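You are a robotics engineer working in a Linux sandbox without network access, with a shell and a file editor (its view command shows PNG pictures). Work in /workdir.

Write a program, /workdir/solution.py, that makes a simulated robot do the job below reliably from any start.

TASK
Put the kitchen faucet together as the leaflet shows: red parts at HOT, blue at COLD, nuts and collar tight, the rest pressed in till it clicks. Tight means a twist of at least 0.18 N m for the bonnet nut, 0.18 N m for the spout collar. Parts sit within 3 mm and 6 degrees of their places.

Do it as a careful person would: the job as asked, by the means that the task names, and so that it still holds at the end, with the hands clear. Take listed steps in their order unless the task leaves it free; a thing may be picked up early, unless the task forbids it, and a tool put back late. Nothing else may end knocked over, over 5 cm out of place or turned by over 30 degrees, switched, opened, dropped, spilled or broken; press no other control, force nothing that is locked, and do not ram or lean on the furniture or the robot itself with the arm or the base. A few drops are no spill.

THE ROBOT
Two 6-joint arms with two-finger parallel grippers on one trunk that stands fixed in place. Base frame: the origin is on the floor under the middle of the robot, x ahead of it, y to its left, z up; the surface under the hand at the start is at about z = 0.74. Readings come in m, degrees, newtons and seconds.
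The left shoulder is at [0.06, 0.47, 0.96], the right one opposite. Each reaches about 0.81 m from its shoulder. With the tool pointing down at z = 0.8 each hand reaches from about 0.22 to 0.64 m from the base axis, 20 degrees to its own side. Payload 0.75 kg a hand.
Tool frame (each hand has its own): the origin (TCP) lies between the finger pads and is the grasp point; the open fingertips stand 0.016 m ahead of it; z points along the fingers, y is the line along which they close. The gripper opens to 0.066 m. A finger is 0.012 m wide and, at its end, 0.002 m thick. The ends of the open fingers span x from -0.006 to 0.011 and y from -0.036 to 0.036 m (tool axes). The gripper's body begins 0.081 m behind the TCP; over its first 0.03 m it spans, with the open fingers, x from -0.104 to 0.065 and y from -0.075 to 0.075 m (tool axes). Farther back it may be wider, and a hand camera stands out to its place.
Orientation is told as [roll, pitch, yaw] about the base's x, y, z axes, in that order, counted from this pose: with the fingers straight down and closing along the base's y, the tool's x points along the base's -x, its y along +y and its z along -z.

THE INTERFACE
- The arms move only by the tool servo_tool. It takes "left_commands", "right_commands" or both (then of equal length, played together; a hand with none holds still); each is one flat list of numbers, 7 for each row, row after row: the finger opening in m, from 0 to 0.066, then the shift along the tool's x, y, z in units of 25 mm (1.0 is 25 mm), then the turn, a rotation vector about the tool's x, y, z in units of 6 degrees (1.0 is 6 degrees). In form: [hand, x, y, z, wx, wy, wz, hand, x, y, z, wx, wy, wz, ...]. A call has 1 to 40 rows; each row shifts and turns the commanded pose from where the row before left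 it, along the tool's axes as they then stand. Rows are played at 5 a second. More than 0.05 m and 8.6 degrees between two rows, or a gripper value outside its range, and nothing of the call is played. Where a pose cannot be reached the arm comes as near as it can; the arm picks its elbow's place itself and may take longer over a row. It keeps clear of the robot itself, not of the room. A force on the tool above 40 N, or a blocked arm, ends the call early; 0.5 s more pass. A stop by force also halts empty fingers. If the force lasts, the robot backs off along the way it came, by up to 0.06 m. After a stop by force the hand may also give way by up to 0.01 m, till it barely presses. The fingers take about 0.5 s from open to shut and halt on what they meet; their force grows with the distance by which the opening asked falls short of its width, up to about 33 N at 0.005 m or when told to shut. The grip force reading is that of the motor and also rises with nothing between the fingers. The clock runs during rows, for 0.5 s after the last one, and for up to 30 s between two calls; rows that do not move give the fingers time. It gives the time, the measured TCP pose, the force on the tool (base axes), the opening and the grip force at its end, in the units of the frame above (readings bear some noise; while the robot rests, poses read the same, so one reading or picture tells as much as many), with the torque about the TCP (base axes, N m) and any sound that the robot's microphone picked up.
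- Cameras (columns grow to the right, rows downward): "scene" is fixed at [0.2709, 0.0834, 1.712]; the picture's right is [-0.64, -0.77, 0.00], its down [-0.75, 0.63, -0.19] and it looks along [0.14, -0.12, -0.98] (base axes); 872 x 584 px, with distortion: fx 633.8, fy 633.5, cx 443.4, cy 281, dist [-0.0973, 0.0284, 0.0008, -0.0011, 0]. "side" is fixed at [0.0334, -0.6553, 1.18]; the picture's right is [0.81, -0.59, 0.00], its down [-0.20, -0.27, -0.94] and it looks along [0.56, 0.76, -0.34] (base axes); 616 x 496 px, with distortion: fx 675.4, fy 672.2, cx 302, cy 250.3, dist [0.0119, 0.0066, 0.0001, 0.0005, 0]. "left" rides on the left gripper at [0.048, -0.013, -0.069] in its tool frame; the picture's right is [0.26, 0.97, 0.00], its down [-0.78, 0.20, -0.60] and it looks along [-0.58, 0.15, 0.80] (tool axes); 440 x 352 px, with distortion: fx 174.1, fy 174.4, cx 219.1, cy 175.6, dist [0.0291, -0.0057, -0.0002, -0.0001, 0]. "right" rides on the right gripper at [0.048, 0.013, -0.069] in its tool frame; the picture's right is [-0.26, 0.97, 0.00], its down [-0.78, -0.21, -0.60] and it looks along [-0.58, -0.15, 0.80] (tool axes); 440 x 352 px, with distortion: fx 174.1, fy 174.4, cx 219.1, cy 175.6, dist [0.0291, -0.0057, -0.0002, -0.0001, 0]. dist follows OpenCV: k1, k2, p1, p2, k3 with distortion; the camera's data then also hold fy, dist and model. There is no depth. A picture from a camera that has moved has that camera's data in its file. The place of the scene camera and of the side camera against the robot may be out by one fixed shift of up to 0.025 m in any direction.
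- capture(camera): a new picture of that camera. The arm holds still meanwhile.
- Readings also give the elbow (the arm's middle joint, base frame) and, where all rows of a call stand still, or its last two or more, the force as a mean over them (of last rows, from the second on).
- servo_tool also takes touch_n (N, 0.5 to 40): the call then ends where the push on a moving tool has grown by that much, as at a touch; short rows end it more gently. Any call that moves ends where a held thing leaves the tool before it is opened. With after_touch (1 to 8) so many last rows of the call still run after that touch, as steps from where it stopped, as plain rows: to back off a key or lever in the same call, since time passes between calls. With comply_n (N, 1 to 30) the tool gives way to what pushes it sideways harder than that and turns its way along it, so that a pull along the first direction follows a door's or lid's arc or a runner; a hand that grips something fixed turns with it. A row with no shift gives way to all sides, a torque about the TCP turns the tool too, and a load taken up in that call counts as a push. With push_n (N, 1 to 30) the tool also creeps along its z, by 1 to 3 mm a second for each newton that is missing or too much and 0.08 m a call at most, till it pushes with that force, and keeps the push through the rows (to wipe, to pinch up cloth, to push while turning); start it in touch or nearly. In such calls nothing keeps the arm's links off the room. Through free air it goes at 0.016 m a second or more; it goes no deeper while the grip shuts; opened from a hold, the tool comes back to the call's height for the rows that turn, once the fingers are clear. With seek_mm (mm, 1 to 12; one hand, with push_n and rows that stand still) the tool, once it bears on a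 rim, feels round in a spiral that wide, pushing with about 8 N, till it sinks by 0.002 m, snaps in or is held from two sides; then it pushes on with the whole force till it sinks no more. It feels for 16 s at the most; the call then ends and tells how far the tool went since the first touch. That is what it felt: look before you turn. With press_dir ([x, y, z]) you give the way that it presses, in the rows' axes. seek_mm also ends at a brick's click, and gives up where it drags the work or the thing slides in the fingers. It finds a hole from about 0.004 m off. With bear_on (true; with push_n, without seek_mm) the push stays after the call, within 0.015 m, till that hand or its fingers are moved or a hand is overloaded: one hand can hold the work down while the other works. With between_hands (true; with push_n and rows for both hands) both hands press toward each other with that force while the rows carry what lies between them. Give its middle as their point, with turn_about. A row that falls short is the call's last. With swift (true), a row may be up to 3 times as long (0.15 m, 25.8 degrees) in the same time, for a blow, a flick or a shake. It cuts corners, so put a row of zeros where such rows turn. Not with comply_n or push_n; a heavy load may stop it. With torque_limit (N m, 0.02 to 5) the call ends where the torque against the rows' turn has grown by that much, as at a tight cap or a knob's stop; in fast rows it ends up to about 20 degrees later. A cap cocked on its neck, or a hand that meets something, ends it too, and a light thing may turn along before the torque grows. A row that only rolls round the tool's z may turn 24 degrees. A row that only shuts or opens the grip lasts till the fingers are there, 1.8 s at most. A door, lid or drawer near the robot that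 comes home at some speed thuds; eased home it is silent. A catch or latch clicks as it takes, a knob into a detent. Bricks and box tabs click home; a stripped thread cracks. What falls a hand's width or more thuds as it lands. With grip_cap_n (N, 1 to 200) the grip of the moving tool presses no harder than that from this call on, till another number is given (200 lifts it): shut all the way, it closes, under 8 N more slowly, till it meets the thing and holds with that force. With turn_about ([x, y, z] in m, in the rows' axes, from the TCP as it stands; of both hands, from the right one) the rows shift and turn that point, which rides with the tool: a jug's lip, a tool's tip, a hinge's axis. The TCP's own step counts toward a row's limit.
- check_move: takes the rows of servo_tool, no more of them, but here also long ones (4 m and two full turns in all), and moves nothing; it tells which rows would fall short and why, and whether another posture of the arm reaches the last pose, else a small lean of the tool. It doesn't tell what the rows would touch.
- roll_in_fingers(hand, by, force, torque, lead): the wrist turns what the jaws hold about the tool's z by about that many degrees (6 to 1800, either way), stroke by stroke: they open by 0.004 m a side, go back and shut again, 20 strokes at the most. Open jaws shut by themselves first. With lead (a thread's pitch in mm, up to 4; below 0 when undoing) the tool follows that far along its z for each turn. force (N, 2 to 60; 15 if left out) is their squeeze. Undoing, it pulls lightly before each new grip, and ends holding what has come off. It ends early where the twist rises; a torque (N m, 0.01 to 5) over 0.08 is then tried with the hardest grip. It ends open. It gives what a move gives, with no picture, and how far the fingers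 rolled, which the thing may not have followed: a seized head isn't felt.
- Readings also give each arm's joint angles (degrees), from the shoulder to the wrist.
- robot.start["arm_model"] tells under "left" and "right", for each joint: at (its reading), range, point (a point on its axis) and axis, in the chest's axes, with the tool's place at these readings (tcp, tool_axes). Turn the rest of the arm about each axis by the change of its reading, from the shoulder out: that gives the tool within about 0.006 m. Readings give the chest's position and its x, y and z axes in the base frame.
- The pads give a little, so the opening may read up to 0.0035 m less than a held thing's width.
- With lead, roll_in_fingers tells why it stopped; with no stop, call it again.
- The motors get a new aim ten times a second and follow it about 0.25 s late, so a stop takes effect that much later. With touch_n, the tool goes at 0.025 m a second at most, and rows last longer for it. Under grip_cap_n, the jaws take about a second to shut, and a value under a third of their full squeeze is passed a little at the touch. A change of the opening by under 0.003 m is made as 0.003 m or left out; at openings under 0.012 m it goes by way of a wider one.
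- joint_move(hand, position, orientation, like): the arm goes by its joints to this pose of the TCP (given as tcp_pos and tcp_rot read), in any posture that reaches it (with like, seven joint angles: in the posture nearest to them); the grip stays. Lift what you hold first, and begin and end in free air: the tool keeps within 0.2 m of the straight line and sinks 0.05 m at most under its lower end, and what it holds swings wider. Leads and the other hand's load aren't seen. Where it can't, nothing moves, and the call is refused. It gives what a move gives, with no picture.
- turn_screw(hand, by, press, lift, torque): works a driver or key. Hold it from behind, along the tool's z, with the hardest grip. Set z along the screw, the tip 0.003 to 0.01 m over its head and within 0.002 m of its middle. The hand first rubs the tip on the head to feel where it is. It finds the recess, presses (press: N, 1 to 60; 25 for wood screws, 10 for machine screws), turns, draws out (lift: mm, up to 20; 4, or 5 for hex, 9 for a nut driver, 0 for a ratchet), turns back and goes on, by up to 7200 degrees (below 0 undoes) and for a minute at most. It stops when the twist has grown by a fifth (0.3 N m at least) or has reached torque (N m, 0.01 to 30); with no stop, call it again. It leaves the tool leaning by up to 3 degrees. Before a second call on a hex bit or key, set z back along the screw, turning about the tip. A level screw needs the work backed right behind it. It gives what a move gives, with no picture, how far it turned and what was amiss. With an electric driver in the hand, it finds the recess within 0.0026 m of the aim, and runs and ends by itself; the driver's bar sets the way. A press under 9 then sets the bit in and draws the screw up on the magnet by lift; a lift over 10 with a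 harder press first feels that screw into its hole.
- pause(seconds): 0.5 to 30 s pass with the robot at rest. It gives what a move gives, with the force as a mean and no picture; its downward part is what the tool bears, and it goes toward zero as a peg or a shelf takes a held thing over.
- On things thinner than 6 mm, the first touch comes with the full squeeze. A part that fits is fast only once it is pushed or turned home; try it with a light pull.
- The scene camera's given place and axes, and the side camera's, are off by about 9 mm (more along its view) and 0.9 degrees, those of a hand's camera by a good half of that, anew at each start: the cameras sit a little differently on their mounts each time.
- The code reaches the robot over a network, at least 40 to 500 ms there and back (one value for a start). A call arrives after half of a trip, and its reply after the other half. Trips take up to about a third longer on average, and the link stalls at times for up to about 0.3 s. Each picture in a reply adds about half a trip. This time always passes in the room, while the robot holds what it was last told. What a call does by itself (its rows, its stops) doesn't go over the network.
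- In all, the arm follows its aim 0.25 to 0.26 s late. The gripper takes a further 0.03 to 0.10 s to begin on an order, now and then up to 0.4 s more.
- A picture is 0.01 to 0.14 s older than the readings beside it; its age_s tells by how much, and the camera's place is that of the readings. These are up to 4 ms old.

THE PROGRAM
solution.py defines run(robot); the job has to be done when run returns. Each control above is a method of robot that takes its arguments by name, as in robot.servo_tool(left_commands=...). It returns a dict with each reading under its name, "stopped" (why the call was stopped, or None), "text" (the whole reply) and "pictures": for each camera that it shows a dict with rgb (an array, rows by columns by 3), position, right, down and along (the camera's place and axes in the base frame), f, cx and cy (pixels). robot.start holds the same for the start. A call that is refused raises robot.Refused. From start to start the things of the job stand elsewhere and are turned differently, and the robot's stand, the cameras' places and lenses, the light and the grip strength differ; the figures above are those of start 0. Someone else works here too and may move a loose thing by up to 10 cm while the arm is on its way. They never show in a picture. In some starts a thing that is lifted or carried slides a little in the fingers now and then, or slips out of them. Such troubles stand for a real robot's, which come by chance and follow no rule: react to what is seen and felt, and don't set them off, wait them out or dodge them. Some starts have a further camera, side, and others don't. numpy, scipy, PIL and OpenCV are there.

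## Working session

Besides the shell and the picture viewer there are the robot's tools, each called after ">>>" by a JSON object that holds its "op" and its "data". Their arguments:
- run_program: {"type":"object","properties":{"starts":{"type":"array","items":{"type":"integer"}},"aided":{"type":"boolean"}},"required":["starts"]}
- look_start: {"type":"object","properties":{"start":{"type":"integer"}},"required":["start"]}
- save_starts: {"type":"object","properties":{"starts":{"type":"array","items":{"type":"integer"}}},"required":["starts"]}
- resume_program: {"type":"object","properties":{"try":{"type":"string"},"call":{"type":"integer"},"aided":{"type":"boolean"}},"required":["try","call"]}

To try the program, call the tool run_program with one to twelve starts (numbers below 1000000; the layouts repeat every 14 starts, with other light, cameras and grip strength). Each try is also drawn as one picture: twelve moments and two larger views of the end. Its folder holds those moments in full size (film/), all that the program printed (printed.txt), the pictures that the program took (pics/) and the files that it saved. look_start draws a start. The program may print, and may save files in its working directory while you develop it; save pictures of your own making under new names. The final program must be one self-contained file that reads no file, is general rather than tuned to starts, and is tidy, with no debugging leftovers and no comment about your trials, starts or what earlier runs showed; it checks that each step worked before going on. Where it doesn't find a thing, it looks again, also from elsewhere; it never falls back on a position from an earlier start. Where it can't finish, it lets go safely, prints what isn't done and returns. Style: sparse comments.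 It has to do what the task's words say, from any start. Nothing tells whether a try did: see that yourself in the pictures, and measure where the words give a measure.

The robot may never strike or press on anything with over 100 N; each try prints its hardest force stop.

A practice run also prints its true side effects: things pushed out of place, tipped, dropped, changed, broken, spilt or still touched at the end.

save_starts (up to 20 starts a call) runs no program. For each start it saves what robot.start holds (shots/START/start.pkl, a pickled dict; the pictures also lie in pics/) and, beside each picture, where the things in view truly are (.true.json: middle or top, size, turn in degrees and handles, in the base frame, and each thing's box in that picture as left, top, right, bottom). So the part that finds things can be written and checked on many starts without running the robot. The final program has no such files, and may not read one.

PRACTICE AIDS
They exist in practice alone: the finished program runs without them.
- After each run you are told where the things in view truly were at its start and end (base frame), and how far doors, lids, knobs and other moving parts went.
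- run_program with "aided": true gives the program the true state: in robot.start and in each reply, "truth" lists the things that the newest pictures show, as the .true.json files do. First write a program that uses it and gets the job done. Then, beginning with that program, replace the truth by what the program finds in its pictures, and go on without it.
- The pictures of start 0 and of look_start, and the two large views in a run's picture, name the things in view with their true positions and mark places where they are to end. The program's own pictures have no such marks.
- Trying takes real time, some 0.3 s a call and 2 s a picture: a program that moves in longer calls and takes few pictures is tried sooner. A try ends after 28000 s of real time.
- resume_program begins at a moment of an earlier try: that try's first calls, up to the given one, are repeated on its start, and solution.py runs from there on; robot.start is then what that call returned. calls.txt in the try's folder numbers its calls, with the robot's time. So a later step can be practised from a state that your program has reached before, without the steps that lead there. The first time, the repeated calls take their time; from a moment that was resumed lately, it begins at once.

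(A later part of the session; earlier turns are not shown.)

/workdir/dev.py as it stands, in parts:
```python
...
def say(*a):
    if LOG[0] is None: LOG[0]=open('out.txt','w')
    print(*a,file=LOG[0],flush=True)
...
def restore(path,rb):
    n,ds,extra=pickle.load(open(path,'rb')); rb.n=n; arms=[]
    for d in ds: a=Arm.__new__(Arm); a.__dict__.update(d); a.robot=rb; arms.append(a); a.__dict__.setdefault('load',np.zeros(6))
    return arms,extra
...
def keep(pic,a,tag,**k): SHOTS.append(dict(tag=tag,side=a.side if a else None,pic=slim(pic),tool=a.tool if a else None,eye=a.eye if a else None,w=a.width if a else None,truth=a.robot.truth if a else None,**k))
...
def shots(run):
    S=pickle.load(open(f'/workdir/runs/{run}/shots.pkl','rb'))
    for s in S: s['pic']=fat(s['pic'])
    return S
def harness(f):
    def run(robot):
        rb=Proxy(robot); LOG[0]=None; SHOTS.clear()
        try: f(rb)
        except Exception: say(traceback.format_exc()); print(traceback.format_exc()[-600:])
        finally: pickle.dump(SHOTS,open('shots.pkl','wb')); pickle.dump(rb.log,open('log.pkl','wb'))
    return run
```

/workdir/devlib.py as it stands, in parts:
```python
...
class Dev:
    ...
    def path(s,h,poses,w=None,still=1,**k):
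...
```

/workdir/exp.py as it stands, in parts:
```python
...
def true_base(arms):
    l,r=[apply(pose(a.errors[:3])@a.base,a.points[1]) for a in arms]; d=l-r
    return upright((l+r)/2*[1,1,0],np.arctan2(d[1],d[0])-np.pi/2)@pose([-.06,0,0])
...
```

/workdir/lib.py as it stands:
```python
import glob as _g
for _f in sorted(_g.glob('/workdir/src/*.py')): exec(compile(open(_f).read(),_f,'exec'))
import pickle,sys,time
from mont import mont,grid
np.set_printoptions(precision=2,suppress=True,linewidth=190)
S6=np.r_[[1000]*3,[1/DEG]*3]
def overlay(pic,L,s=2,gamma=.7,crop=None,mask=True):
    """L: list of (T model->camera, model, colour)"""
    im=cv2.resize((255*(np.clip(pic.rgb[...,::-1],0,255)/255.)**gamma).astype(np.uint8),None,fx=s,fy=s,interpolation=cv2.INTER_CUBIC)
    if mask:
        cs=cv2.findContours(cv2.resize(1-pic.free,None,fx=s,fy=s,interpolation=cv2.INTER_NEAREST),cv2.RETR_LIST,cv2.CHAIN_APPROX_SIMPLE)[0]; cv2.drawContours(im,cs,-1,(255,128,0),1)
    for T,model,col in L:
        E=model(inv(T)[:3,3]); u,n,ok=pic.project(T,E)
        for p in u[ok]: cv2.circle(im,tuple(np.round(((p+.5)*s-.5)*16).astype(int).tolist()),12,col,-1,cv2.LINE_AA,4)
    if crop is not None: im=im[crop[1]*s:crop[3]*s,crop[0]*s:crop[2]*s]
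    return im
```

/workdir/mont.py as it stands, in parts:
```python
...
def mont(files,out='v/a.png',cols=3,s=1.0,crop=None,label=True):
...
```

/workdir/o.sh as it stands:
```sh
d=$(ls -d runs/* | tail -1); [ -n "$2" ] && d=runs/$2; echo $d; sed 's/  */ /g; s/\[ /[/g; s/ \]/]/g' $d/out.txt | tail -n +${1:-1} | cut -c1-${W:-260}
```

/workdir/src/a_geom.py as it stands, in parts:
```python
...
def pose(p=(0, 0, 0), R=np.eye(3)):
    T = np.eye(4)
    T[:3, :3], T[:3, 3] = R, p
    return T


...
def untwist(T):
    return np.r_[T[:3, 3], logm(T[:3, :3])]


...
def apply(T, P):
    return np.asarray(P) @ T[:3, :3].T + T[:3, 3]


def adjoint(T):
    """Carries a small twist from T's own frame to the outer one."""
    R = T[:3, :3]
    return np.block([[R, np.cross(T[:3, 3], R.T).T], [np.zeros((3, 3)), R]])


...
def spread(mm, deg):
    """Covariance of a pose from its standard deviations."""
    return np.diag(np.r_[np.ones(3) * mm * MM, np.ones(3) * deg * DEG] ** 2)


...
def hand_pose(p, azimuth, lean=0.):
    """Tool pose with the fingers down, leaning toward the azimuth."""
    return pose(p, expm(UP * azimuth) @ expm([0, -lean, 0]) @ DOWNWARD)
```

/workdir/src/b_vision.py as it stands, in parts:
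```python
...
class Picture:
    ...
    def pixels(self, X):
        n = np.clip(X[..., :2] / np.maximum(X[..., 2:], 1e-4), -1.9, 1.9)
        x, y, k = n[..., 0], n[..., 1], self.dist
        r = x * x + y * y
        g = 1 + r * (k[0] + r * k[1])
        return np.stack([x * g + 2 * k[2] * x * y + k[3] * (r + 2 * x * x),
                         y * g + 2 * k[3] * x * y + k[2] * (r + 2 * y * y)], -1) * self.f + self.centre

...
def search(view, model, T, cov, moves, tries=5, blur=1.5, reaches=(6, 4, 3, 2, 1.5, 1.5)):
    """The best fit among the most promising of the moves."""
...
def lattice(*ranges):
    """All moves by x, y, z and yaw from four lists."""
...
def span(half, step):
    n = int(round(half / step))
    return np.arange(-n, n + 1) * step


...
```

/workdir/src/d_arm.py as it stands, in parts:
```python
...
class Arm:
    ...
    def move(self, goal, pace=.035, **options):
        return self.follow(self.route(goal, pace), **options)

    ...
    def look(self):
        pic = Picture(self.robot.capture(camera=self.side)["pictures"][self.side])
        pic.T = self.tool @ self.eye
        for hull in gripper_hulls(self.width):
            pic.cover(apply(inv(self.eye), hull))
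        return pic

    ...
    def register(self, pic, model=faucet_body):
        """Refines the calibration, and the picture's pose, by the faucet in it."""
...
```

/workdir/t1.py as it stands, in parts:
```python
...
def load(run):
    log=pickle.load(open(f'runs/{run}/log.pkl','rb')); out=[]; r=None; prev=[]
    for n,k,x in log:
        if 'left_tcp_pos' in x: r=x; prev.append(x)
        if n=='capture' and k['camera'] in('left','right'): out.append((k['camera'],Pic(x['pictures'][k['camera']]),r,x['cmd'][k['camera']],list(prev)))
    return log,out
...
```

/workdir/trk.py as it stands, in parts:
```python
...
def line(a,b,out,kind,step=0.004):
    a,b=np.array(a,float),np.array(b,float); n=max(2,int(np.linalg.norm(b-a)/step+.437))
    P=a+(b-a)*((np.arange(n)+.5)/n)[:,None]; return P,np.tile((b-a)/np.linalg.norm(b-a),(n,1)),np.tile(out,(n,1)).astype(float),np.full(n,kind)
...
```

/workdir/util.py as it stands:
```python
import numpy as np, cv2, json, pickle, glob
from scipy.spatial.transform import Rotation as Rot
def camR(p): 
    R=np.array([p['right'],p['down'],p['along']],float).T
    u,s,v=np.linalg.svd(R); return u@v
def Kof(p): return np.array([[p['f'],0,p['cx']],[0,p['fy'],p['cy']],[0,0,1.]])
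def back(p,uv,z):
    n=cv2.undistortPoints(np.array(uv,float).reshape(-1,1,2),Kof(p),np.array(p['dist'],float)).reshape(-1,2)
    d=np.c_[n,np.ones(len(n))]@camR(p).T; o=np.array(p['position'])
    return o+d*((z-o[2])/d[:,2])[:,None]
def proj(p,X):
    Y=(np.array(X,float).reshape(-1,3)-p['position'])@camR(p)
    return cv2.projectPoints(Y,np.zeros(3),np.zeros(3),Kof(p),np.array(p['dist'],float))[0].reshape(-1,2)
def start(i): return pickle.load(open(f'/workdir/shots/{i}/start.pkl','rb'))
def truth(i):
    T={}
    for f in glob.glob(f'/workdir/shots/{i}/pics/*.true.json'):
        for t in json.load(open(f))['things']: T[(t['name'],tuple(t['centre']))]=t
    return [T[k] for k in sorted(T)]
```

```bash
cd /workdir && python3 -c "
from dev import *
for r in ('006_start0','007_start0','008_start0','009_start0'):
    L=pickle.load(open(f'runs/{r}/log.pkl','rb'))
    K=set(k for n,_,_,x in L for k in x); print(r,len(L),[k for k in K if not k.startswith(('left','right'))])
print({k:v for k,v in [x for n,_,_,x in L if x.get('stopped')][0].items() if k!='truth' and not k.startswith('right')})
for i,s in enumerate(shots('006_start0')): print(i,s['tag'],s['side'],None if s['tool'] is None else s['tool'][:3,3].round(2),end='; ')
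" | cut -c1-3000; grep -il "click\|sound" runs/*/calls.txt runs/*/printed.txt; tail -3 runs/009_start0/calls.txt
```

```text
006_start0 258 ['stopped', 'chest position', 'taken', 'truth', 'chest axes', 'time']
007_start0 86 ['stopped', 'chest position', 'taken', 'stops so far', 'truth', 'stopped in row 4 (left hand)', 'chest axes', 'time']
008_start0 90 ['stopped', 'chest position', 'text', 'taken', 'truth', 'chest axes', 'time']
009_start0 61 ['stopped', 'chest position', 'text', 'taken', 'stopped in row 6 (left hand)', 'truth', 'chest axes', 'time']
{'stopped': 'stopped in row 6 (left hand): the torque grew by the amount asked; the commanded pose is now the measured one', 'text': "time: 338.7\nleft_tcp_pos: [0.5079, 0.0952, 0.846]\nleft_tcp_rot: [3.3, -10.5, -63.5]\nleft_force: [-2.9, 3.9, 0.1]\nleft_wrist_torque: [-0.17, 0.01, -0.74]\nleft_width: 0.0347\nleft_gripper_force: 32.5\nleft_joint angles: [39.5, 46.3, 0.0, 59.7, 1.3, 63.2, -24.2]\nleft_elbow: [0.2588, 0.306, 1.1238]\nright_tcp_pos: [0.2565, -0.2838, 1.0028]\nright_tcp_rot: [-3.5, -2.0, 3.6]\nright_force: [-0.3, -0.3, -0.3]\nright_wrist_torque: [-0.02, -0.02, -0.02]\nright_width: 0.066\nright_gripper_force: 0.0\nright_joint angles: [46.3, -15.0, 0.0, 117.1, -4.0, 78.8, 43.6]\nright_elbow: [0.0459, -0.4838, 1.265]\nleft joints allow a turn about the tool's z of: [150.0, -190.0]\nchest position: [-0.0001, -0.0, 0.96]\nchest axes: [[1.0, 0.0, 0.0], [0.0, 1.0, 0.0], [0.0, 0.0, 1.0]]\nstopped in row 6 (left hand): the torque grew by the amount asked; the commanded pose is now the measured one", 'time': 338.7, 'left_tcp_pos': [0.5079, 0.0952, 0.846], 'left_tcp_rot': [3.3, -10.5, -63.5], 'left_force': [-2.9, 3.9, 0.1], 'left_wrist_torque': [-0.17, 0.01, -0.74], 'left_width': 0.0347, 'left_gripper_force': 32.5, 'left_joint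 angles': [39.5, 46.3, 0.0, 59.7, 1.3, 63.2, -24.2], 'left_elbow': [0.2588, 0.306, 1.1238], "left joints allow a turn about the tool's z of": [150.0, -190.0], 'chest position': [-0.0001, -0.0, 0.96], 'chest axes': [[1.0, 0.0, 0.0], [0.0, 1.0, 0.0], [0.0, 0.0, 1.0]], 'stopped in row 6 (left hand)': 'the torque grew by the amount asked; the commanded pose is now the measured one'}
0 scene None None; 1 cal left [-0.11  0.09  0.99]; 2 cal left [-0.07  0.1   0.95]; 3 cal left [-0.07  0.1   0.95]; 4 cal left [-0.07  0.08  0.94]; 5 cal left [-0.    0.1   0.93]; 6 cal left [-0.    0.08  0.9 ]; 7 cal left [-0.    0.    0.92]; 8 cal left [-0.09 -0.    0.9 ]; 9 cal right [-0.11 -0.12  0.99]; 10 cal right [-0.07 -0.1   0.95]; 11 cal right [-0.07 -0.1   0.95]; 12 cal right [-0.07 -0.08  0.94]; 13 cal right [ 0.   -0.1   0.93]; 14 cal right [ 0.   -0.08  0.9 ]; 15 cal right [ 0.   -0.    0.92]; 16 cal right [-0.09  0.    0.9 ]; 17 red valve cartridge left [-0.07  0.19  0.83]; 18 red valve cartridge left [-0.08  0.19  0.83]; 19 red valve cartridge left [-0.08  0.19  0.83]; 20 red valve cartridge left [-0.08  0.19  0.84]; 21 red valve cartridge left [-0.08  0.19  0.84]; 22 red valve cartridge left [-0.08  0.19  0.83]; 23 red valve cartridge left [-0.08  0.19  0.86]; 24 red valve cartridge open left [-0.07  0.19  0.79]; 25 red valve cartridge grip left [-0.07  0.19  0.79]; 26 red valve cartridge held left [-0.07  0.19  0.83]; 27 red valve cartridge shown left [-0.19  0.06  1.4 ]; 28 red valve cartridge shown left [-0.19  0.06  1.41]; 29 red valve cartridge shown left [-0.19  0.06  1.41]; 30 red index button left [0.02 0.24 0.82]; 31 red index button left [0.02 0.24 0.82]; 32 red index button left [0.02 0.24 0.82]; 33 red index button left [0.02 0.24 0.82]; 34 red index button open left [0.02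 0.24 0.78]; 35 red index button grip left [0.02 0.24 0.78]; 36 red index button held left [0.01 0.24 0.81]; 37 red index button shown left [-0.19  0.06  1.41]; 38 red index button shown left [-0.19  0.06  1.41]; 39 red index button shown left [-0.19  0.06  1.41]; 40 bonnet nut left [-0.16  0.05  0.79]; 41 bonnet nut left [-0.16  0.05  0.79]; 42 bonnet nut left [-0.16  0.05  0.79]; 43 bonnet nut left [-0.16  0.05  0.8 ]; 44 bonnet nut left [-0.16  0.05  0.79]; 45 bonnet nut left [-0.16  0.05  0.79]; 46 bonnet nut left [-0.16  0.05  0.82]; 47 bonnet nut open left [-0.16  0.05  0.76]; 48 bonnet nut grip left [-0.16  0.04  0.76]; 49 bonnet nut held left [-0.16  0.05  0.8 ]; 50 bonnet nut shown left [-0.19  0.06  1.4 ]; 51 bonnet nut shown left [-0.19  0.06  1.4 ]; 52 bonnet nut shown left [-0.19  0.06  1.4 ]; 53 spout collar right [-0.22 -0.03  0.79]; 54 spout collar right [-0.22 -0.03  0.79]; 55 spout collar right [-0.22 -0.03  0.79]; 56 spout collar right [-0.22 -0.03  0.8 ]; 57 spout collar right [-0.22 -0.03  0.8 ]; 58 spout collar right [-0.22 -0.03  0.8 ]; 59 spout collar right [-0.22 -0.03  0.82]; 60 spout collar open right [-0.22 -0.03  0.76]; 61 spout collar grip right [-0.22 -0.03  0.76]; 62 spout collar held right [-0.22 -0.03  0.8 ]; 63 spout collar shown right [-0.19  0.01  1.36]; 64 spout collar shown right [-0.19  0.02  1.37]; 65 spout collar shown right [-0.19  0.02  1.37]; 66 cross handle right [-0.15 -0.13  0.8 ]; 67 cross handle right [-0.15 -0.13  0.8 ]; 68 cross handle right [-0.15 -0.13  0.8 ]; 69 cross handle right [-0.15 -0.13  0.
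214 368.7 s servo_tool
215 370.1 s servo_tool
216 370.2 s capture
```

```bash
cd /workdir && python3 -c "
from dev import *
for r in ('006_start0','007_start0','008_start0','009_start0'):
    L=pickle.load(open(f'runs/{r}/log.pkl','rb'))
    K=set(k for n,_,_,x in L for k in x); print(r,len(L),[k for k in K if k.startswith(('left'))], set(str(x.get('taken'))[:30] for n,_,_,x in L[:9]))
    print([ (n) for n,_,_,x in L if any(w in str(x) for w in('click','sound','heard','thud'))])
S=shots('006_start0')
for i,s in enumerate(S[69:],69): print(i,s['tag'],None if s['tool'] is None else s['tool'][:3,3].round(2),end='; ')
" | cut -c1-2000; rm -f v/*.png; python3 -c "
import cv2
im=cv2.imread('/workdir/start0/pics/000_side.png'); cv2.imwrite('/workdir/v/a.png',cv2.resize(cv2.imread('/workdir/shots/0/pics/000_side.png')[90:496,300:616],None,fx=2.5,fy=2.5,interpolation=cv2.INTER_CUBIC))"
```

```text
006_start0 258 ['left_width', 'left_gripper_force', 'left_elbow', 'left_tcp_pos', 'left_wrist_torque', 'left_tcp_rot', 'left_mean force', "left joints allow a turn about the tool's z of", 'left_force', 'left_joint angles'] {'', 'None'}
[]
007_start0 86 ['left_width', 'left_gripper_force', 'left_elbow', 'left_tcp_pos', 'left_wrist_torque', 'left_tcp_rot', 'left_mean force', "left joints allow a turn about the tool's z of", 'left_force', 'left_joint angles'] {'', 'None'}
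[]
008_start0 90 ['left_width', 'left_gripper_force', 'left_elbow', 'left_tcp_pos', 'left_wrist_torque', 'left_tcp_rot', 'left_mean force', "left joints allow a turn about the tool's z of", 'left_force', 'left_joint angles'] {'None'}
[]
009_start0 61 ['left_width', 'left_gripper_force', 'left_elbow', 'left_tcp_pos', 'left_wrist_torque', 'left_tcp_rot', 'left_mean force', "left joints allow a turn about the tool's z of", 'left_force', 'left_joint angles'] {'', 'None'}
[]
69 cross handle [-0.15 -0.13  0.81]; 70 cross handle [-0.15 -0.13  0.8 ]; 71 cross handle [-0.15 -0.13  0.8 ]; 72 cross handle [-0.15 -0.13  0.83]; 73 cross handle open [-0.15 -0.13  0.77]; 74 cross handle grip [-0.15 -0.12  0.77]; 75 cross handle held [-0.15 -0.13  0.81]; 76 cross handle shown [-0.19  0.01  1.36]; 77 cross handle shown [-0.19  0.01  1.37]; 78 cross handle shown [-0.19  0.01  1.37]; 79 spout bushing [-0.09 -0.25  0.82]; 80 spout bushing [-0.09 -0.25  0.83]; 81 spout bushing [-0.09 -0.25  0.82]; 82 spout bushing [-0.09 -0.25  0.82]; 83 spout bushing open [-0.09 -0.25  0.81]; 84 spout bushing grip [-0.09 -0.25  0.81]; 85 spout bushing held [-0.09 -0.25  0.84]; 86 spout bushing shown [-0.19  0.01  1.37]; 87 spout bushing shown [-0.19  0.01  1.37]; 88 spout bushing shown [-0.19  0.01  1.37]; 
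```

View /workdir/v/a.png

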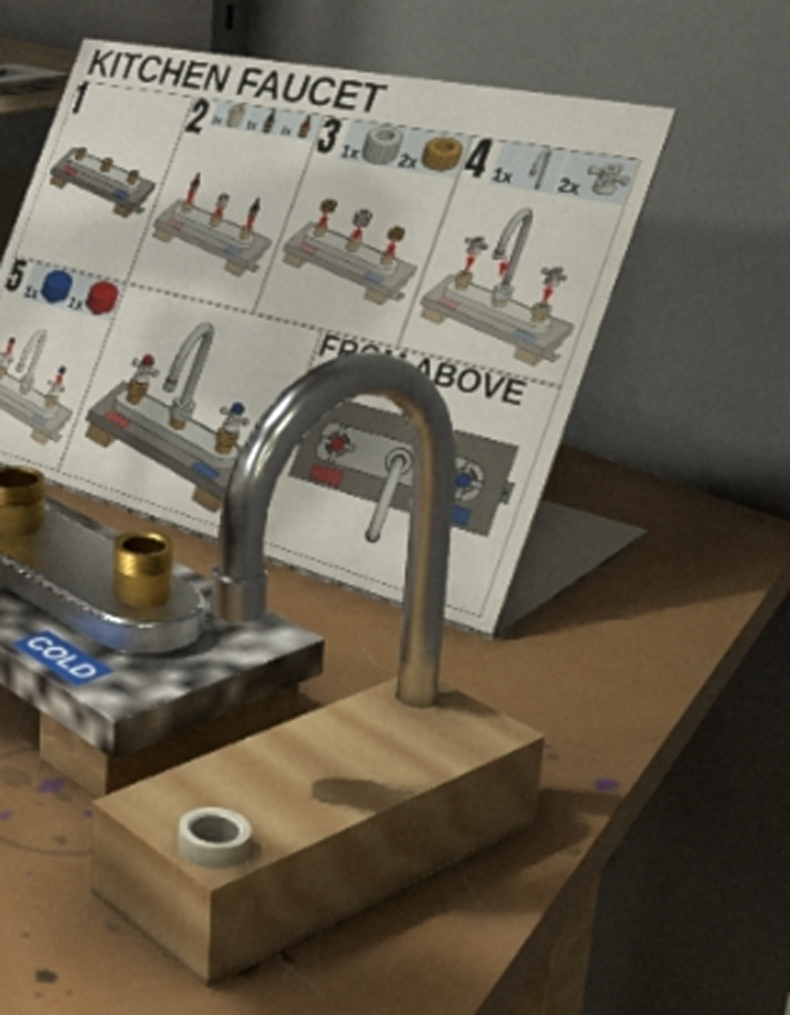

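```bash
cd /workdir && rm -f v/*.png; python3 -c "
from dev import *
import util
S=shots('006_start0'); ims=[]
for s in S[79:86]: ims.append(overlay(s['pic'],[],2,.8,(120,90,340,300),mask=False))
p=S[87]['pic']; X=apply(inv(p.T),S[87]['tool'][:3,3]); print(p.rgb.shape)
mont(ims,cols=4)
for i in range(14):
    T=util.truth(i); g=lambda n:[(t['centre'][:2],t['yaw']) for t in T if t['name']==n]
    print(i,'spout',g('gooseneck spout'),'board',g('spout board'),'bush',g('spout bushing')[0][0] if g('spout bushing') else None,'cb',g('cartridge board'))
"
```

```text
(584, 872, 3)
0 spout [([0.518, -0.215], -91.0)] board [([0.499, -0.232], -91.0)] bush [0.423, -0.247] cb [([0.493, 0.232], -62.0)]
1 spout [([0.498, -0.221], -86.0)] board [([0.48, -0.24], -86.0)] bush [0.406, -0.261] cb [([0.477, 0.25], -98.0)]
2 spout [([0.524, -0.207], -97.0)] board [([0.504, -0.223], -97.0)] bush [0.426, -0.229] cb [([0.492, 0.251], -89.0)]
3 spout [([0.493, -0.195], -82.0)] board [([0.477, -0.215], -82.0)] bush [0.404, -0.241] cb [([0.478, 0.242], -72.0)]
4 spout [([0.485, -0.231], -77.0)] board [([0.471, -0.253], -77.0)] bush [0.4, -0.285] cb [([0.499, 0.26], -92.0)]
5 spout [([0.49, -0.213], -88.0)] board [([0.473, -0.231], -88.0)] bush [0.397, -0.251] cb [([0.471, 0.238], -84.0)]
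6 spout [([0.527, -0.236], -69.0)] board [([0.516, -0.259], -69.0)] bush [0.451, -0.301] cb [([0.496, 0.242], -96.0)]
7 spout [([0.497, -0.218], -97.0)] board [([0.477, -0.234], -97.0)] bush [0.399, -0.24] cb [([0.487, 0.26], -102.0)]
8 spout [([0.441, -0.243], -92.0)] board [([0.422, -0.26], -92.0)] bush [0.345, -0.274] cb [([0.487, 0.281], -89.0)]
9 spout [([0.491, -0.194], -85.0)] board [([0.474, -0.213], -85.0)] bush [0.4, -0.236] cb [([0.488, 0.254], -92.0)]
10 spout [([0.546, -0.217], -88.0)] board [([0.529, -0.236], -88.0)] bush [0.453, -0.255] cb [([0.503, 0.246], -83.0)]
11 spout [([0.446, -0.241], -88.0)] board [([0.428, -0.259], -88.0)] bush [0.353, -0.278] cb [([0.473, 0.237], -93.0)]
12 spout [([0.529, -0.2], -85.0)] board [([0.512, -0.219], -85.0)] bush [0.438, -0.242] cb [([0.478, 0.232], -94.0)]
13 spout [([0.54, -0.224], -79.0)] board [([0.525, -0.246], -79.0)] bush [0.453, -0.275] cb [([0.424, 0.28], -91.0)]
```

View /workdir/v/a.png

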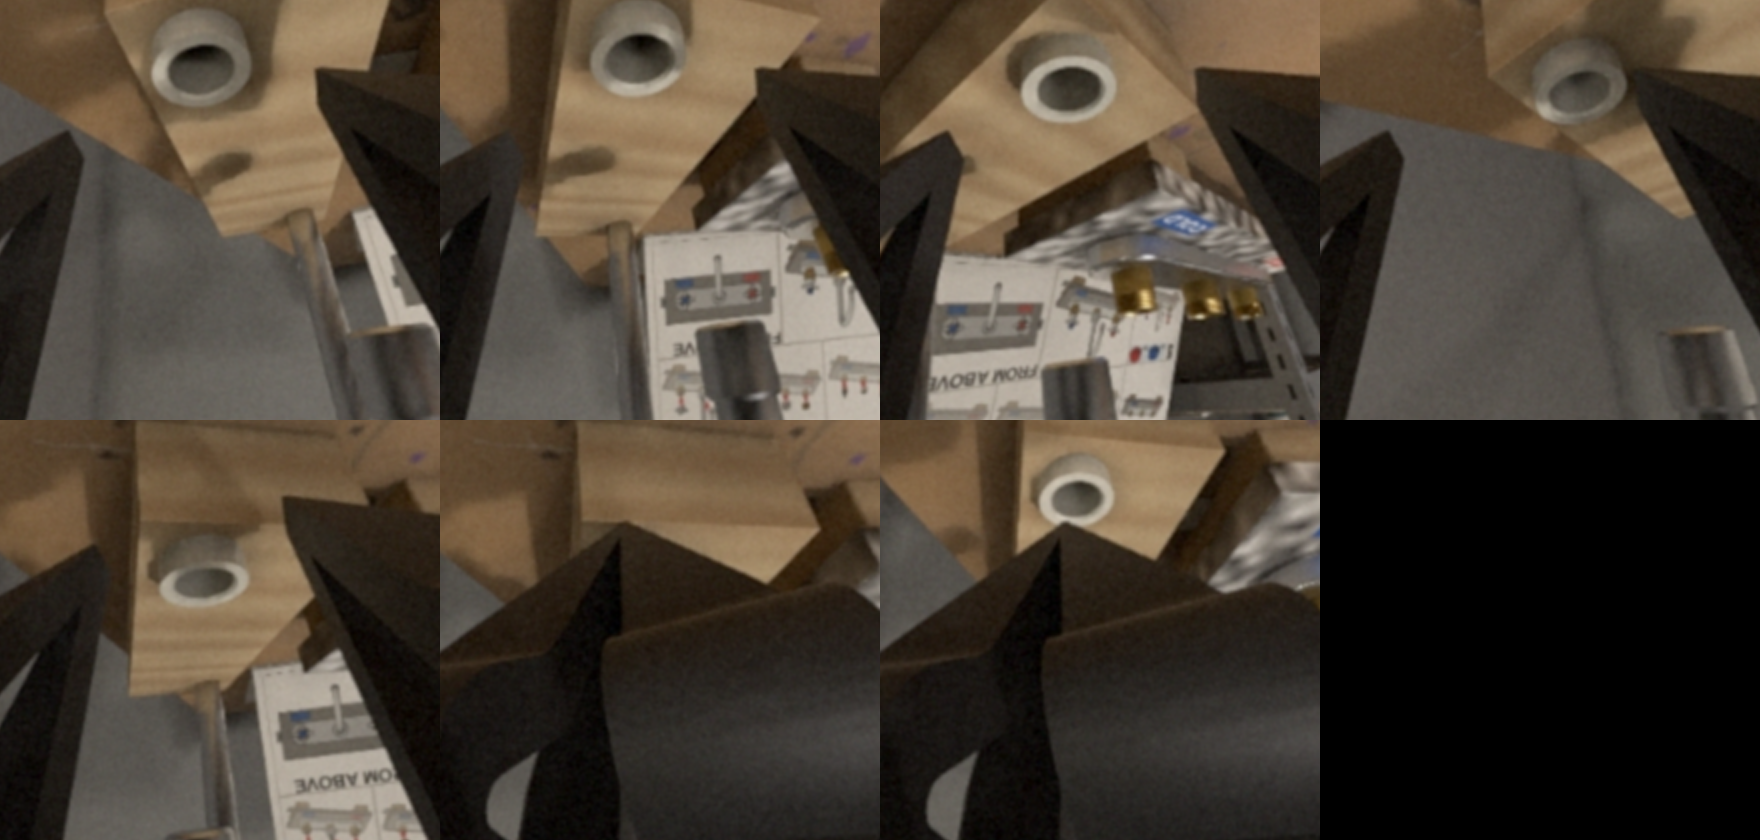

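```bash
cd /workdir && rm -f v/*.png; cat > t20.py <<'EOF'
from dev import *
import util
BOX=[((-.104,-.03,-.125),(-.02,.03,-.081)),((-.03,-.075,-.111),(.025,.075,-.081)),((.03,-.03,-.11),(.065,.03,-.06)),((-.035,-.035,-.25),(.035,.035,-.111))]
def drawbox(im,pic,T,s,boxes=BOX):
    for (lo,hi),col in zip(boxes,[(0,255,0),(0,200,255),(255,128,0),(255,0,255),(0,0,255),(255,255,0),(255,255,255)]):
        C=np.array(list(itertools.product(*zip(lo,hi)))); u=(pic.pixels(apply(T,C))+.5)*s
        for i in range(8):
            for b in(1,2,4):
                if not i&b: cv2.line(im,tuple(u[i].astype(int).tolist()),tuple(u[i|b].astype(int).tolist()),col,1,cv2.LINE_AA)
if __name__=='__main__':
  ims=[]
  for i in range(14):
    st=util.start(i)
    for cam in('side','scene'):
        if cam not in st['pictures']: continue
        pic=Picture(st['pictures'][cam])
        for side in('left','right'):
            T=pose(st[side+'_tcp_pos'],Rotation.from_euler('xyz',st[side+'_tcp_rot'],degrees=True).as_matrix()@DOWNWARD); Tc=inv(pic.T)@T
            c=pic.pixels(apply(Tc,[-.02,0,-.08])); h,w=pic.free.shape
            print(i,cam,side,c.round(),end='; ')
  print()
EOF
python3 t20.py | cut -c1-1500; ls runs/009_start0/film | head -20
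```

```text
0 side left [138.  89.]; 0 side right [244.  31.]; 0 scene left [365. 354.]; 0 scene right [608. 172.]; 1 side left [244.  58.]; 1 side right [388.  59.]; 1 scene left [579. 210.]; 1 scene right [378. 151.]; 2 side left [215.  77.]; 2 side right [370.  -1.]; 2 scene left [412. 323.]; 2 scene right [577. 175.]; 3 side left [341. 119.]; 3 side right [451.  23.]; 3 scene left [559. 130.]; 3 scene right [274. 185.]; 4 side left [296. 144.]; 4 side right [371.  58.]; 4 scene left [375. 302.]; 4 scene right [570.  69.]; 5 side left [355.  79.]; 5 side right [425.  73.]; 5 scene left [498. 106.]; 5 scene right [264. 149.]; 6 side left [263. 270.]; 6 side right [396. 160.]; 6 scene left [544. 163.]; 6 scene right [310. 192.]; 7 side left [373. 129.]; 7 side right [473.  19.]; 7 scene left [560. 242.]; 7 scene right [370. 164.]; 8 side left [379.  54.]; 8 side right [467.  51.]; 8 scene left [354. 284.]; 8 scene right [521. 195.]; 9 side left [296.  66.]; 9 side right [348.  51.]; 9 scene left [532. 169.]; 9 scene right [321. 298.]; 10 side left [313.  86.]; 10 side right [364.  73.]; 10 scene left [501. 118.]; 10 scene right [250. 190.]; 11 side left [185.  43.]; 11 side right [282.  35.]; 11 scene left [479. 174.]; 11 scene right [536.  84.]; 12 side left [352. 111.]; 12 side right [495.   6.]; 12 scene left [501. 162.]; 12 scene right [287. 189.]; 13 side left [322. 139.]; 13 side right [311.  57.]; 13 scene left [513. 213.]; 13 scene right [269. 124.]; 
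00_100s.png
01_113s.png
02_130s.png
03_146s.png
04_163s.png
05_181s.png
06_215s.png
07_239s.png
08_266s.png
09_297s.png
10_334s.png
11_370s.png
```

View /workdir/runs/009_start0/film.png

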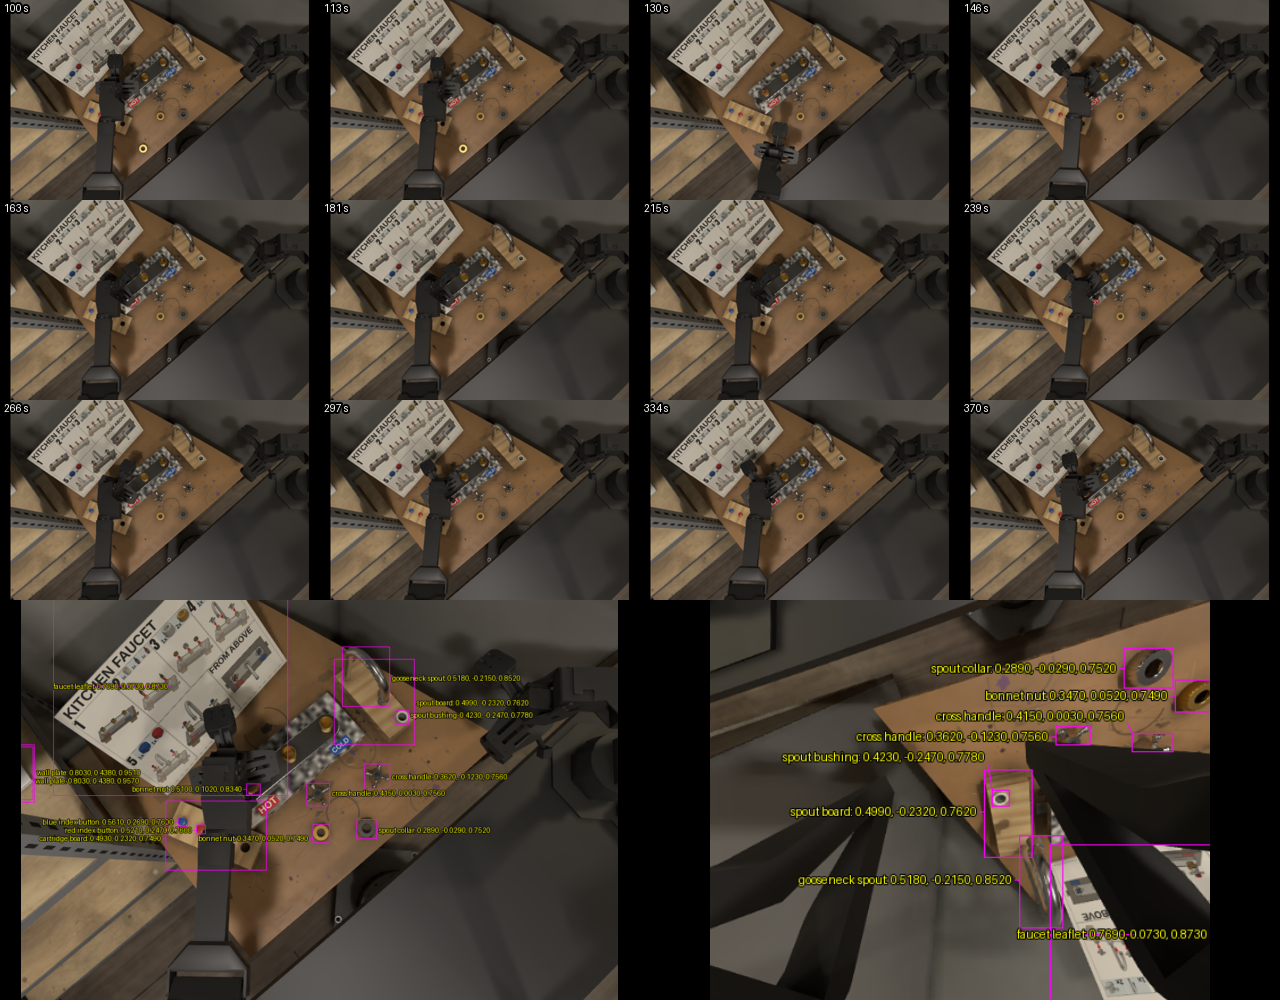

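```bash
cd /workdir && cat > solution.py <<'EOF'
import sys; sys.path.insert(0,'/workdir')
from exp import *
def main(rb):
    arms,e=restore('/workdir/runs/007_start0/ck_cal.pkl',rb); L,R=arms; a=R
    cap=lambda c:Picture(rb.capture(camera=c)['pictures'][c])
    keep(cap('side'),a,'side0'); keep(cap('scene'),a,'scene0')
    for az in(0,-35,-125):
        a.move(hand_pose([-.19,-.12,.87],az*DEG)); a.register(a.look()); keep(cap('side'),a,'side'); keep(cap('scene'),a,'scene')
    a.move(hand_pose([-.19,-.12,.87],55*DEG),opening=.02);  a.register(a.look()); keep(cap('side'),a,'side'); keep(cap('scene'),a,'scene')
    for p,az,lean in[((-.17,-.15,.90),0,20),((-.17,-.24,.86),0,40),((-.15,-.30,.86),30,40),((-.15,-.33,.90),50,40),((-.05,-.36,.90),60,45),((-.0,-.34,.92),80,50),((-.12,-.34,1.0),40,20),((-.06,-.24,1.02),10,10),((-.12,-.1,1.02),-40,0),((-.12,-.08,.92),-40,20)]:
        a.move(hand_pose(p,az*DEG,lean*DEG),opening=OPEN); pic=a.look(); ok=a.register(pic); say(p,ok,(untwist(a.fix)*S6).round(1)); keep(pic,a,'spout')
run=harness(main)
EOF
```

```text
(no output)
```

>>> {"op": "resume_program", "data": {"try": "007_start0", "call": 41, "aided": true}}

```text
start 0: the program ran to its end; ended at 78 s after 10 calls; force stops 0; side effects: none; picture: runs/010_start0/film.png
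truly, at the start (base frame, m): red valve cartridge middle [0.429, 0.197, 0.772], turned -62.0 degrees; blue valve cartridge middle [0.478, 0.223, 0.772], turned -62.0 degrees; spout bushing middle [0.423, -0.247, 0.778], turned -91.0 degrees; bonnet nut middle [0.29, 0.197, 0.749], turned -89.0 degrees; bonnet nut middle [0.347, 0.052, 0.749], turned -88.0 degrees; cross handle middle [0.415, 0.003, 0.756], turned -98.0 degrees; cross handle middle [0.362, -0.123, 0.756], turned -56.0 degrees; red index button middle [0.522, 0.247, 0.76], turned -62.0 degrees; blue index button middle [0.562, 0.268, 0.76], turned -62.0 degrees; spout collar middle [0.289, -0.029, 0.752], turned -75.0 degrees; gooseneck spout middle [0.518, -0.215, 0.852], turned -91.0 degrees; cartridge board middle [0.493, 0.232, 0.749], turned -62.0 degrees; spout board middle [0.499, -0.232, 0.762], turned -91.0 degrees
truly, at the end (base frame, m): red valve cartridge middle [0.429, 0.197, 0.772], turned -62.0 degrees; blue valve cartridge middle [0.478, 0.223, 0.772], turned -62.0 degrees; spout bushing middle [0.423, -0.247, 0.778], turned -91.0 degrees; bonnet nut middle [0.29, 0.197, 0.749], turned -89.0 degrees; bonnet nut middle [0.347, 0.052, 0.749], turned -88.0 degrees; cross handle middle [0.415, 0.003, 0.756], turned -98.0 degrees; cross handle middle [0.362, -0.123, 0.756], turned -56.0 degrees; red index button middle [0.522, 0.247, 0.76], turned -62.0 degrees; blue index button middle [0.562, 0.268, 0.76], turned -62.0 degrees; spout collar middle [0.289, -0.029, 0.752], turned -75.0 degrees; gooseneck spout middle [0.518, -0.215, 0.852], turned -91.0 degrees; spout board middle [0.499, -0.232, 0.762], turned -91.0 degrees; cartridge board middle [0.493, 0.232, 0.749], turned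 -62.0 degrees
 line 39, in run
    try: f(rb)
         ~^^^^
  File "solution.py", line 8, in main
    a.move(hand_pose([-.19,-.12,.87],az*DEG)); a.register(a.look()); keep(cap('side'),a,'side'); keep(cap('scene'),a,'scene')
    ~~~~~~^^^^^^^^^^^^^^^^^^^^^^^^^^^^^^^^^^^
  File "/workdir/src/d_arm.py", line 179, in move
    return self.follow(self.route(goal, pace), **options)
                       ~~~~~~~~~~^^^^^^^^^^^^
  File "/workdir/src/d_arm.py", line 168, in route
    raise Trouble(f"the {self.side} hand can't reach {goal[:3, 3].round(3)}")
lib.Trouble: the right hand can't reach [-0.19 -0.12  0.87]
```

```bash
cd /workdir && sh o.sh; rm -f v/*.png; cat > t21.py <<'EOF'
from t20 import *
S=shots('010_start0'); c=adjoint(pose(SLAB*UP)); L,R=restore('runs/007_start0/ck_cal.pkl',type('o',(),{})())[0]
B=true_base([L,R]); F={}
for s in S[:2]:
    pic=s['pic']; f=search((pic,B@pic.T),faucet_body,np.eye(4),c@spread(10,[1,1,1])@c.T,lattice(span(.03,.003),span(.03,.003),[0],span(3*DEG,1*DEG))); F[s['tag'][:-1]]=inv(f.T)@B@pic.T; print(f.quality,untwist(f.T)*S6)
pickle.dump(F,open('cams010.pkl','wb'))
ims=[]
for s in S[2:10]:
    pic=s['pic']; Tc=inv(F[s['tag']])@s['tool']; im=overlay(pic,[],2,.5,mask=False); drawbox(im,pic,Tc,2)
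    u=pic.pixels(apply(Tc,[-.02,0,-.1]))*2; h=260 if s['tag']=='side' else 170
    ims.append(cv2.resize(cv2.getRectSubPix(im,(2*h,2*h),tuple(u.tolist())),(480,480)))
mont(ims[::2]+ims[1::2],cols=4)
mont([overlay(s['pic'],[],1,.7,mask=False) for s in S[10:]],out='v/b.png',cols=4)
EOF
python3 t21.py
```

```text
runs/010_start0
Traceback (most recent call last):
 File "/workdir/dev.py", line 39, in run
 try: f(rb)
 ~^^^^
 File "solution.py", line 8, in main
 a.move(hand_pose([-.19,-.12,.87],az*DEG)); a.register(a.look()); keep(cap('side'),a,'side'); keep(cap('scene'),a,'scene')
 ~~~~~~^^^^^^^^^^^^^^^^^^^^^^^^^^^^^^^^^^^
 File "/workdir/src/d_arm.py", line 179, in move
 return self.follow(self.route(goal, pace), **options)
 ~~~~~~~~~~^^^^^^^^^^^^
 File "/workdir/src/d_arm.py", line 168, in route
 raise Trouble(f"the {self.side} hand can't reach {goal[:3, 3].round(3)}")
lib.Trouble: the right hand can't reach [-0.19 -0.12 0.87]
Traceback (most recent call last):
  File "/workdir/t21.py", line 3, in <module>
    B=true_base([L,R]); F={}
      ^^^^^^^^^
NameError: name 'true_base' is not defined
```

View /workdir/v/a.png

```text
The path /workdir/v/a.png does not exist. Please provide a valid path.
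```

View /workdir/v/b.png

```text
The path /workdir/v/b.png does not exist. Please provide a valid path.
```

```bash
cd /workdir && sed -i 's/for az in(0,-35,-125)/for az in(0,-35,145)/' solution.py && sed -i 's/^from t20 import \*/from t20 import *; from exp import */; s/010_start0/011_start0/' t21.py
```

```text
(no output)
```

>>> {"op": "resume_program", "data": {"try": "007_start0", "call": 41, "aided": true}}

```text
start 0: the program ran to its end; ended at 97 s after 22 calls; force stops 0; side effects: none; picture: runs/011_start0/film.png
truly, at the start (base frame, m): red valve cartridge middle [0.429, 0.197, 0.772], turned -62.0 degrees; blue valve cartridge middle [0.478, 0.223, 0.772], turned -62.0 degrees; spout bushing middle [0.423, -0.247, 0.778], turned -91.0 degrees; bonnet nut middle [0.29, 0.197, 0.749], turned -89.0 degrees; bonnet nut middle [0.347, 0.052, 0.749], turned -88.0 degrees; cross handle middle [0.415, 0.003, 0.756], turned -98.0 degrees; cross handle middle [0.362, -0.123, 0.756], turned -56.0 degrees; red index button middle [0.522, 0.247, 0.76], turned -62.0 degrees; blue index button middle [0.562, 0.268, 0.76], turned -62.0 degrees; spout collar middle [0.289, -0.029, 0.752], turned -75.0 degrees; gooseneck spout middle [0.518, -0.215, 0.852], turned -91.0 degrees; cartridge board middle [0.493, 0.232, 0.749], turned -62.0 degrees; spout board middle [0.499, -0.232, 0.762], turned -91.0 degrees
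truly, at the end (base frame, m): red valve cartridge middle [0.429, 0.197, 0.772], turned -62.0 degrees; blue valve cartridge middle [0.478, 0.223, 0.772], turned -62.0 degrees; spout bushing middle [0.423, -0.247, 0.778], turned -91.0 degrees; bonnet nut middle [0.29, 0.197, 0.749], turned -89.0 degrees; bonnet nut middle [0.347, 0.052, 0.749], turned -88.0 degrees; cross handle middle [0.415, 0.003, 0.756], turned -98.0 degrees; cross handle middle [0.362, -0.123, 0.756], turned -56.0 degrees; red index button middle [0.522, 0.247, 0.76], turned -62.0 degrees; blue index button middle [0.562, 0.268, 0.76], turned -62.0 degrees; spout collar middle [0.289, -0.029, 0.752], turned -75.0 degrees; gooseneck spout middle [0.518, -0.215, 0.852], turned -91.0 degrees; spout board middle [0.499, -0.232, 0.762], turned -91.0 degrees; cartridge board middle [0.493, 0.232, 0.749], turned -62.0 degrees
         ~^^^^
  File "solution.py", line 11, in main
    a.move(hand_pose(p,az*DEG,lean*DEG),opening=OPEN); pic=a.look(); ok=a.register(pic); say(p,ok,(untwist(a.fix)*S6).round(1)); keep(pic,a,'spout')
    ~~~~~~^^^^^^^^^^^^^^^^^^^^^^^^^^^^^^^^^^^^^^^^^^^
  File "/workdir/src/d_arm.py", line 179, in move
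    return self.follow(self.route(goal, pace), **options)
                       ~~~~~~~~~~^^^^^^^^^^^^
  File "/workdir/src/d_arm.py", line 168, in route
    raise Trouble(f"the {self.side} hand can't reach {goal[:3, 3].round(3)}")
lib.Trouble: the right hand can't reach [-0.15 -0.3   0.86]
```

```bash
cd /workdir && sh o.sh; rm -f v/*.png; python3 t21.py
```

```text
runs/011_start0
(-0.17, -0.15, 0.9) True [0. -0.6 -0.1 -0. -0. 0.]
(-0.17, -0.24, 0.86) True [-0.1 -0.7 -0.3 -0. 0. -0.]
Traceback (most recent call last):
 File "/workdir/dev.py", line 39, in run
 try: f(rb)
 ~^^^^
 File "solution.py", line 11, in main
 a.move(hand_pose(p,az*DEG,lean*DEG),opening=OPEN); pic=a.look(); ok=a.register(pic); say(p,ok,(untwist(a.fix)*S6).round(1)); keep(pic,a,'spout')
 ~~~~~~^^^^^^^^^^^^^^^^^^^^^^^^^^^^^^^^^^^^^^^^^^^
 File "/workdir/src/d_arm.py", line 179, in move
 return self.follow(self.route(goal, pace), **options)
 ~~~~~~~~~~^^^^^^^^^^^^
 File "/workdir/src/d_arm.py", line 168, in route
 raise Trouble(f"the {self.side} hand can't reach {goal[:3, 3].round(3)}")
lib.Trouble: the right hand can't reach [-0.15 -0.3 0.86]

0.6457570691184389 [ 8.22 -6.76 13.24  0.3  -0.18 -0.57]
0.752859119792696 [  1.33 -41.13  16.64  -0.96  -0.    -0.55]
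```

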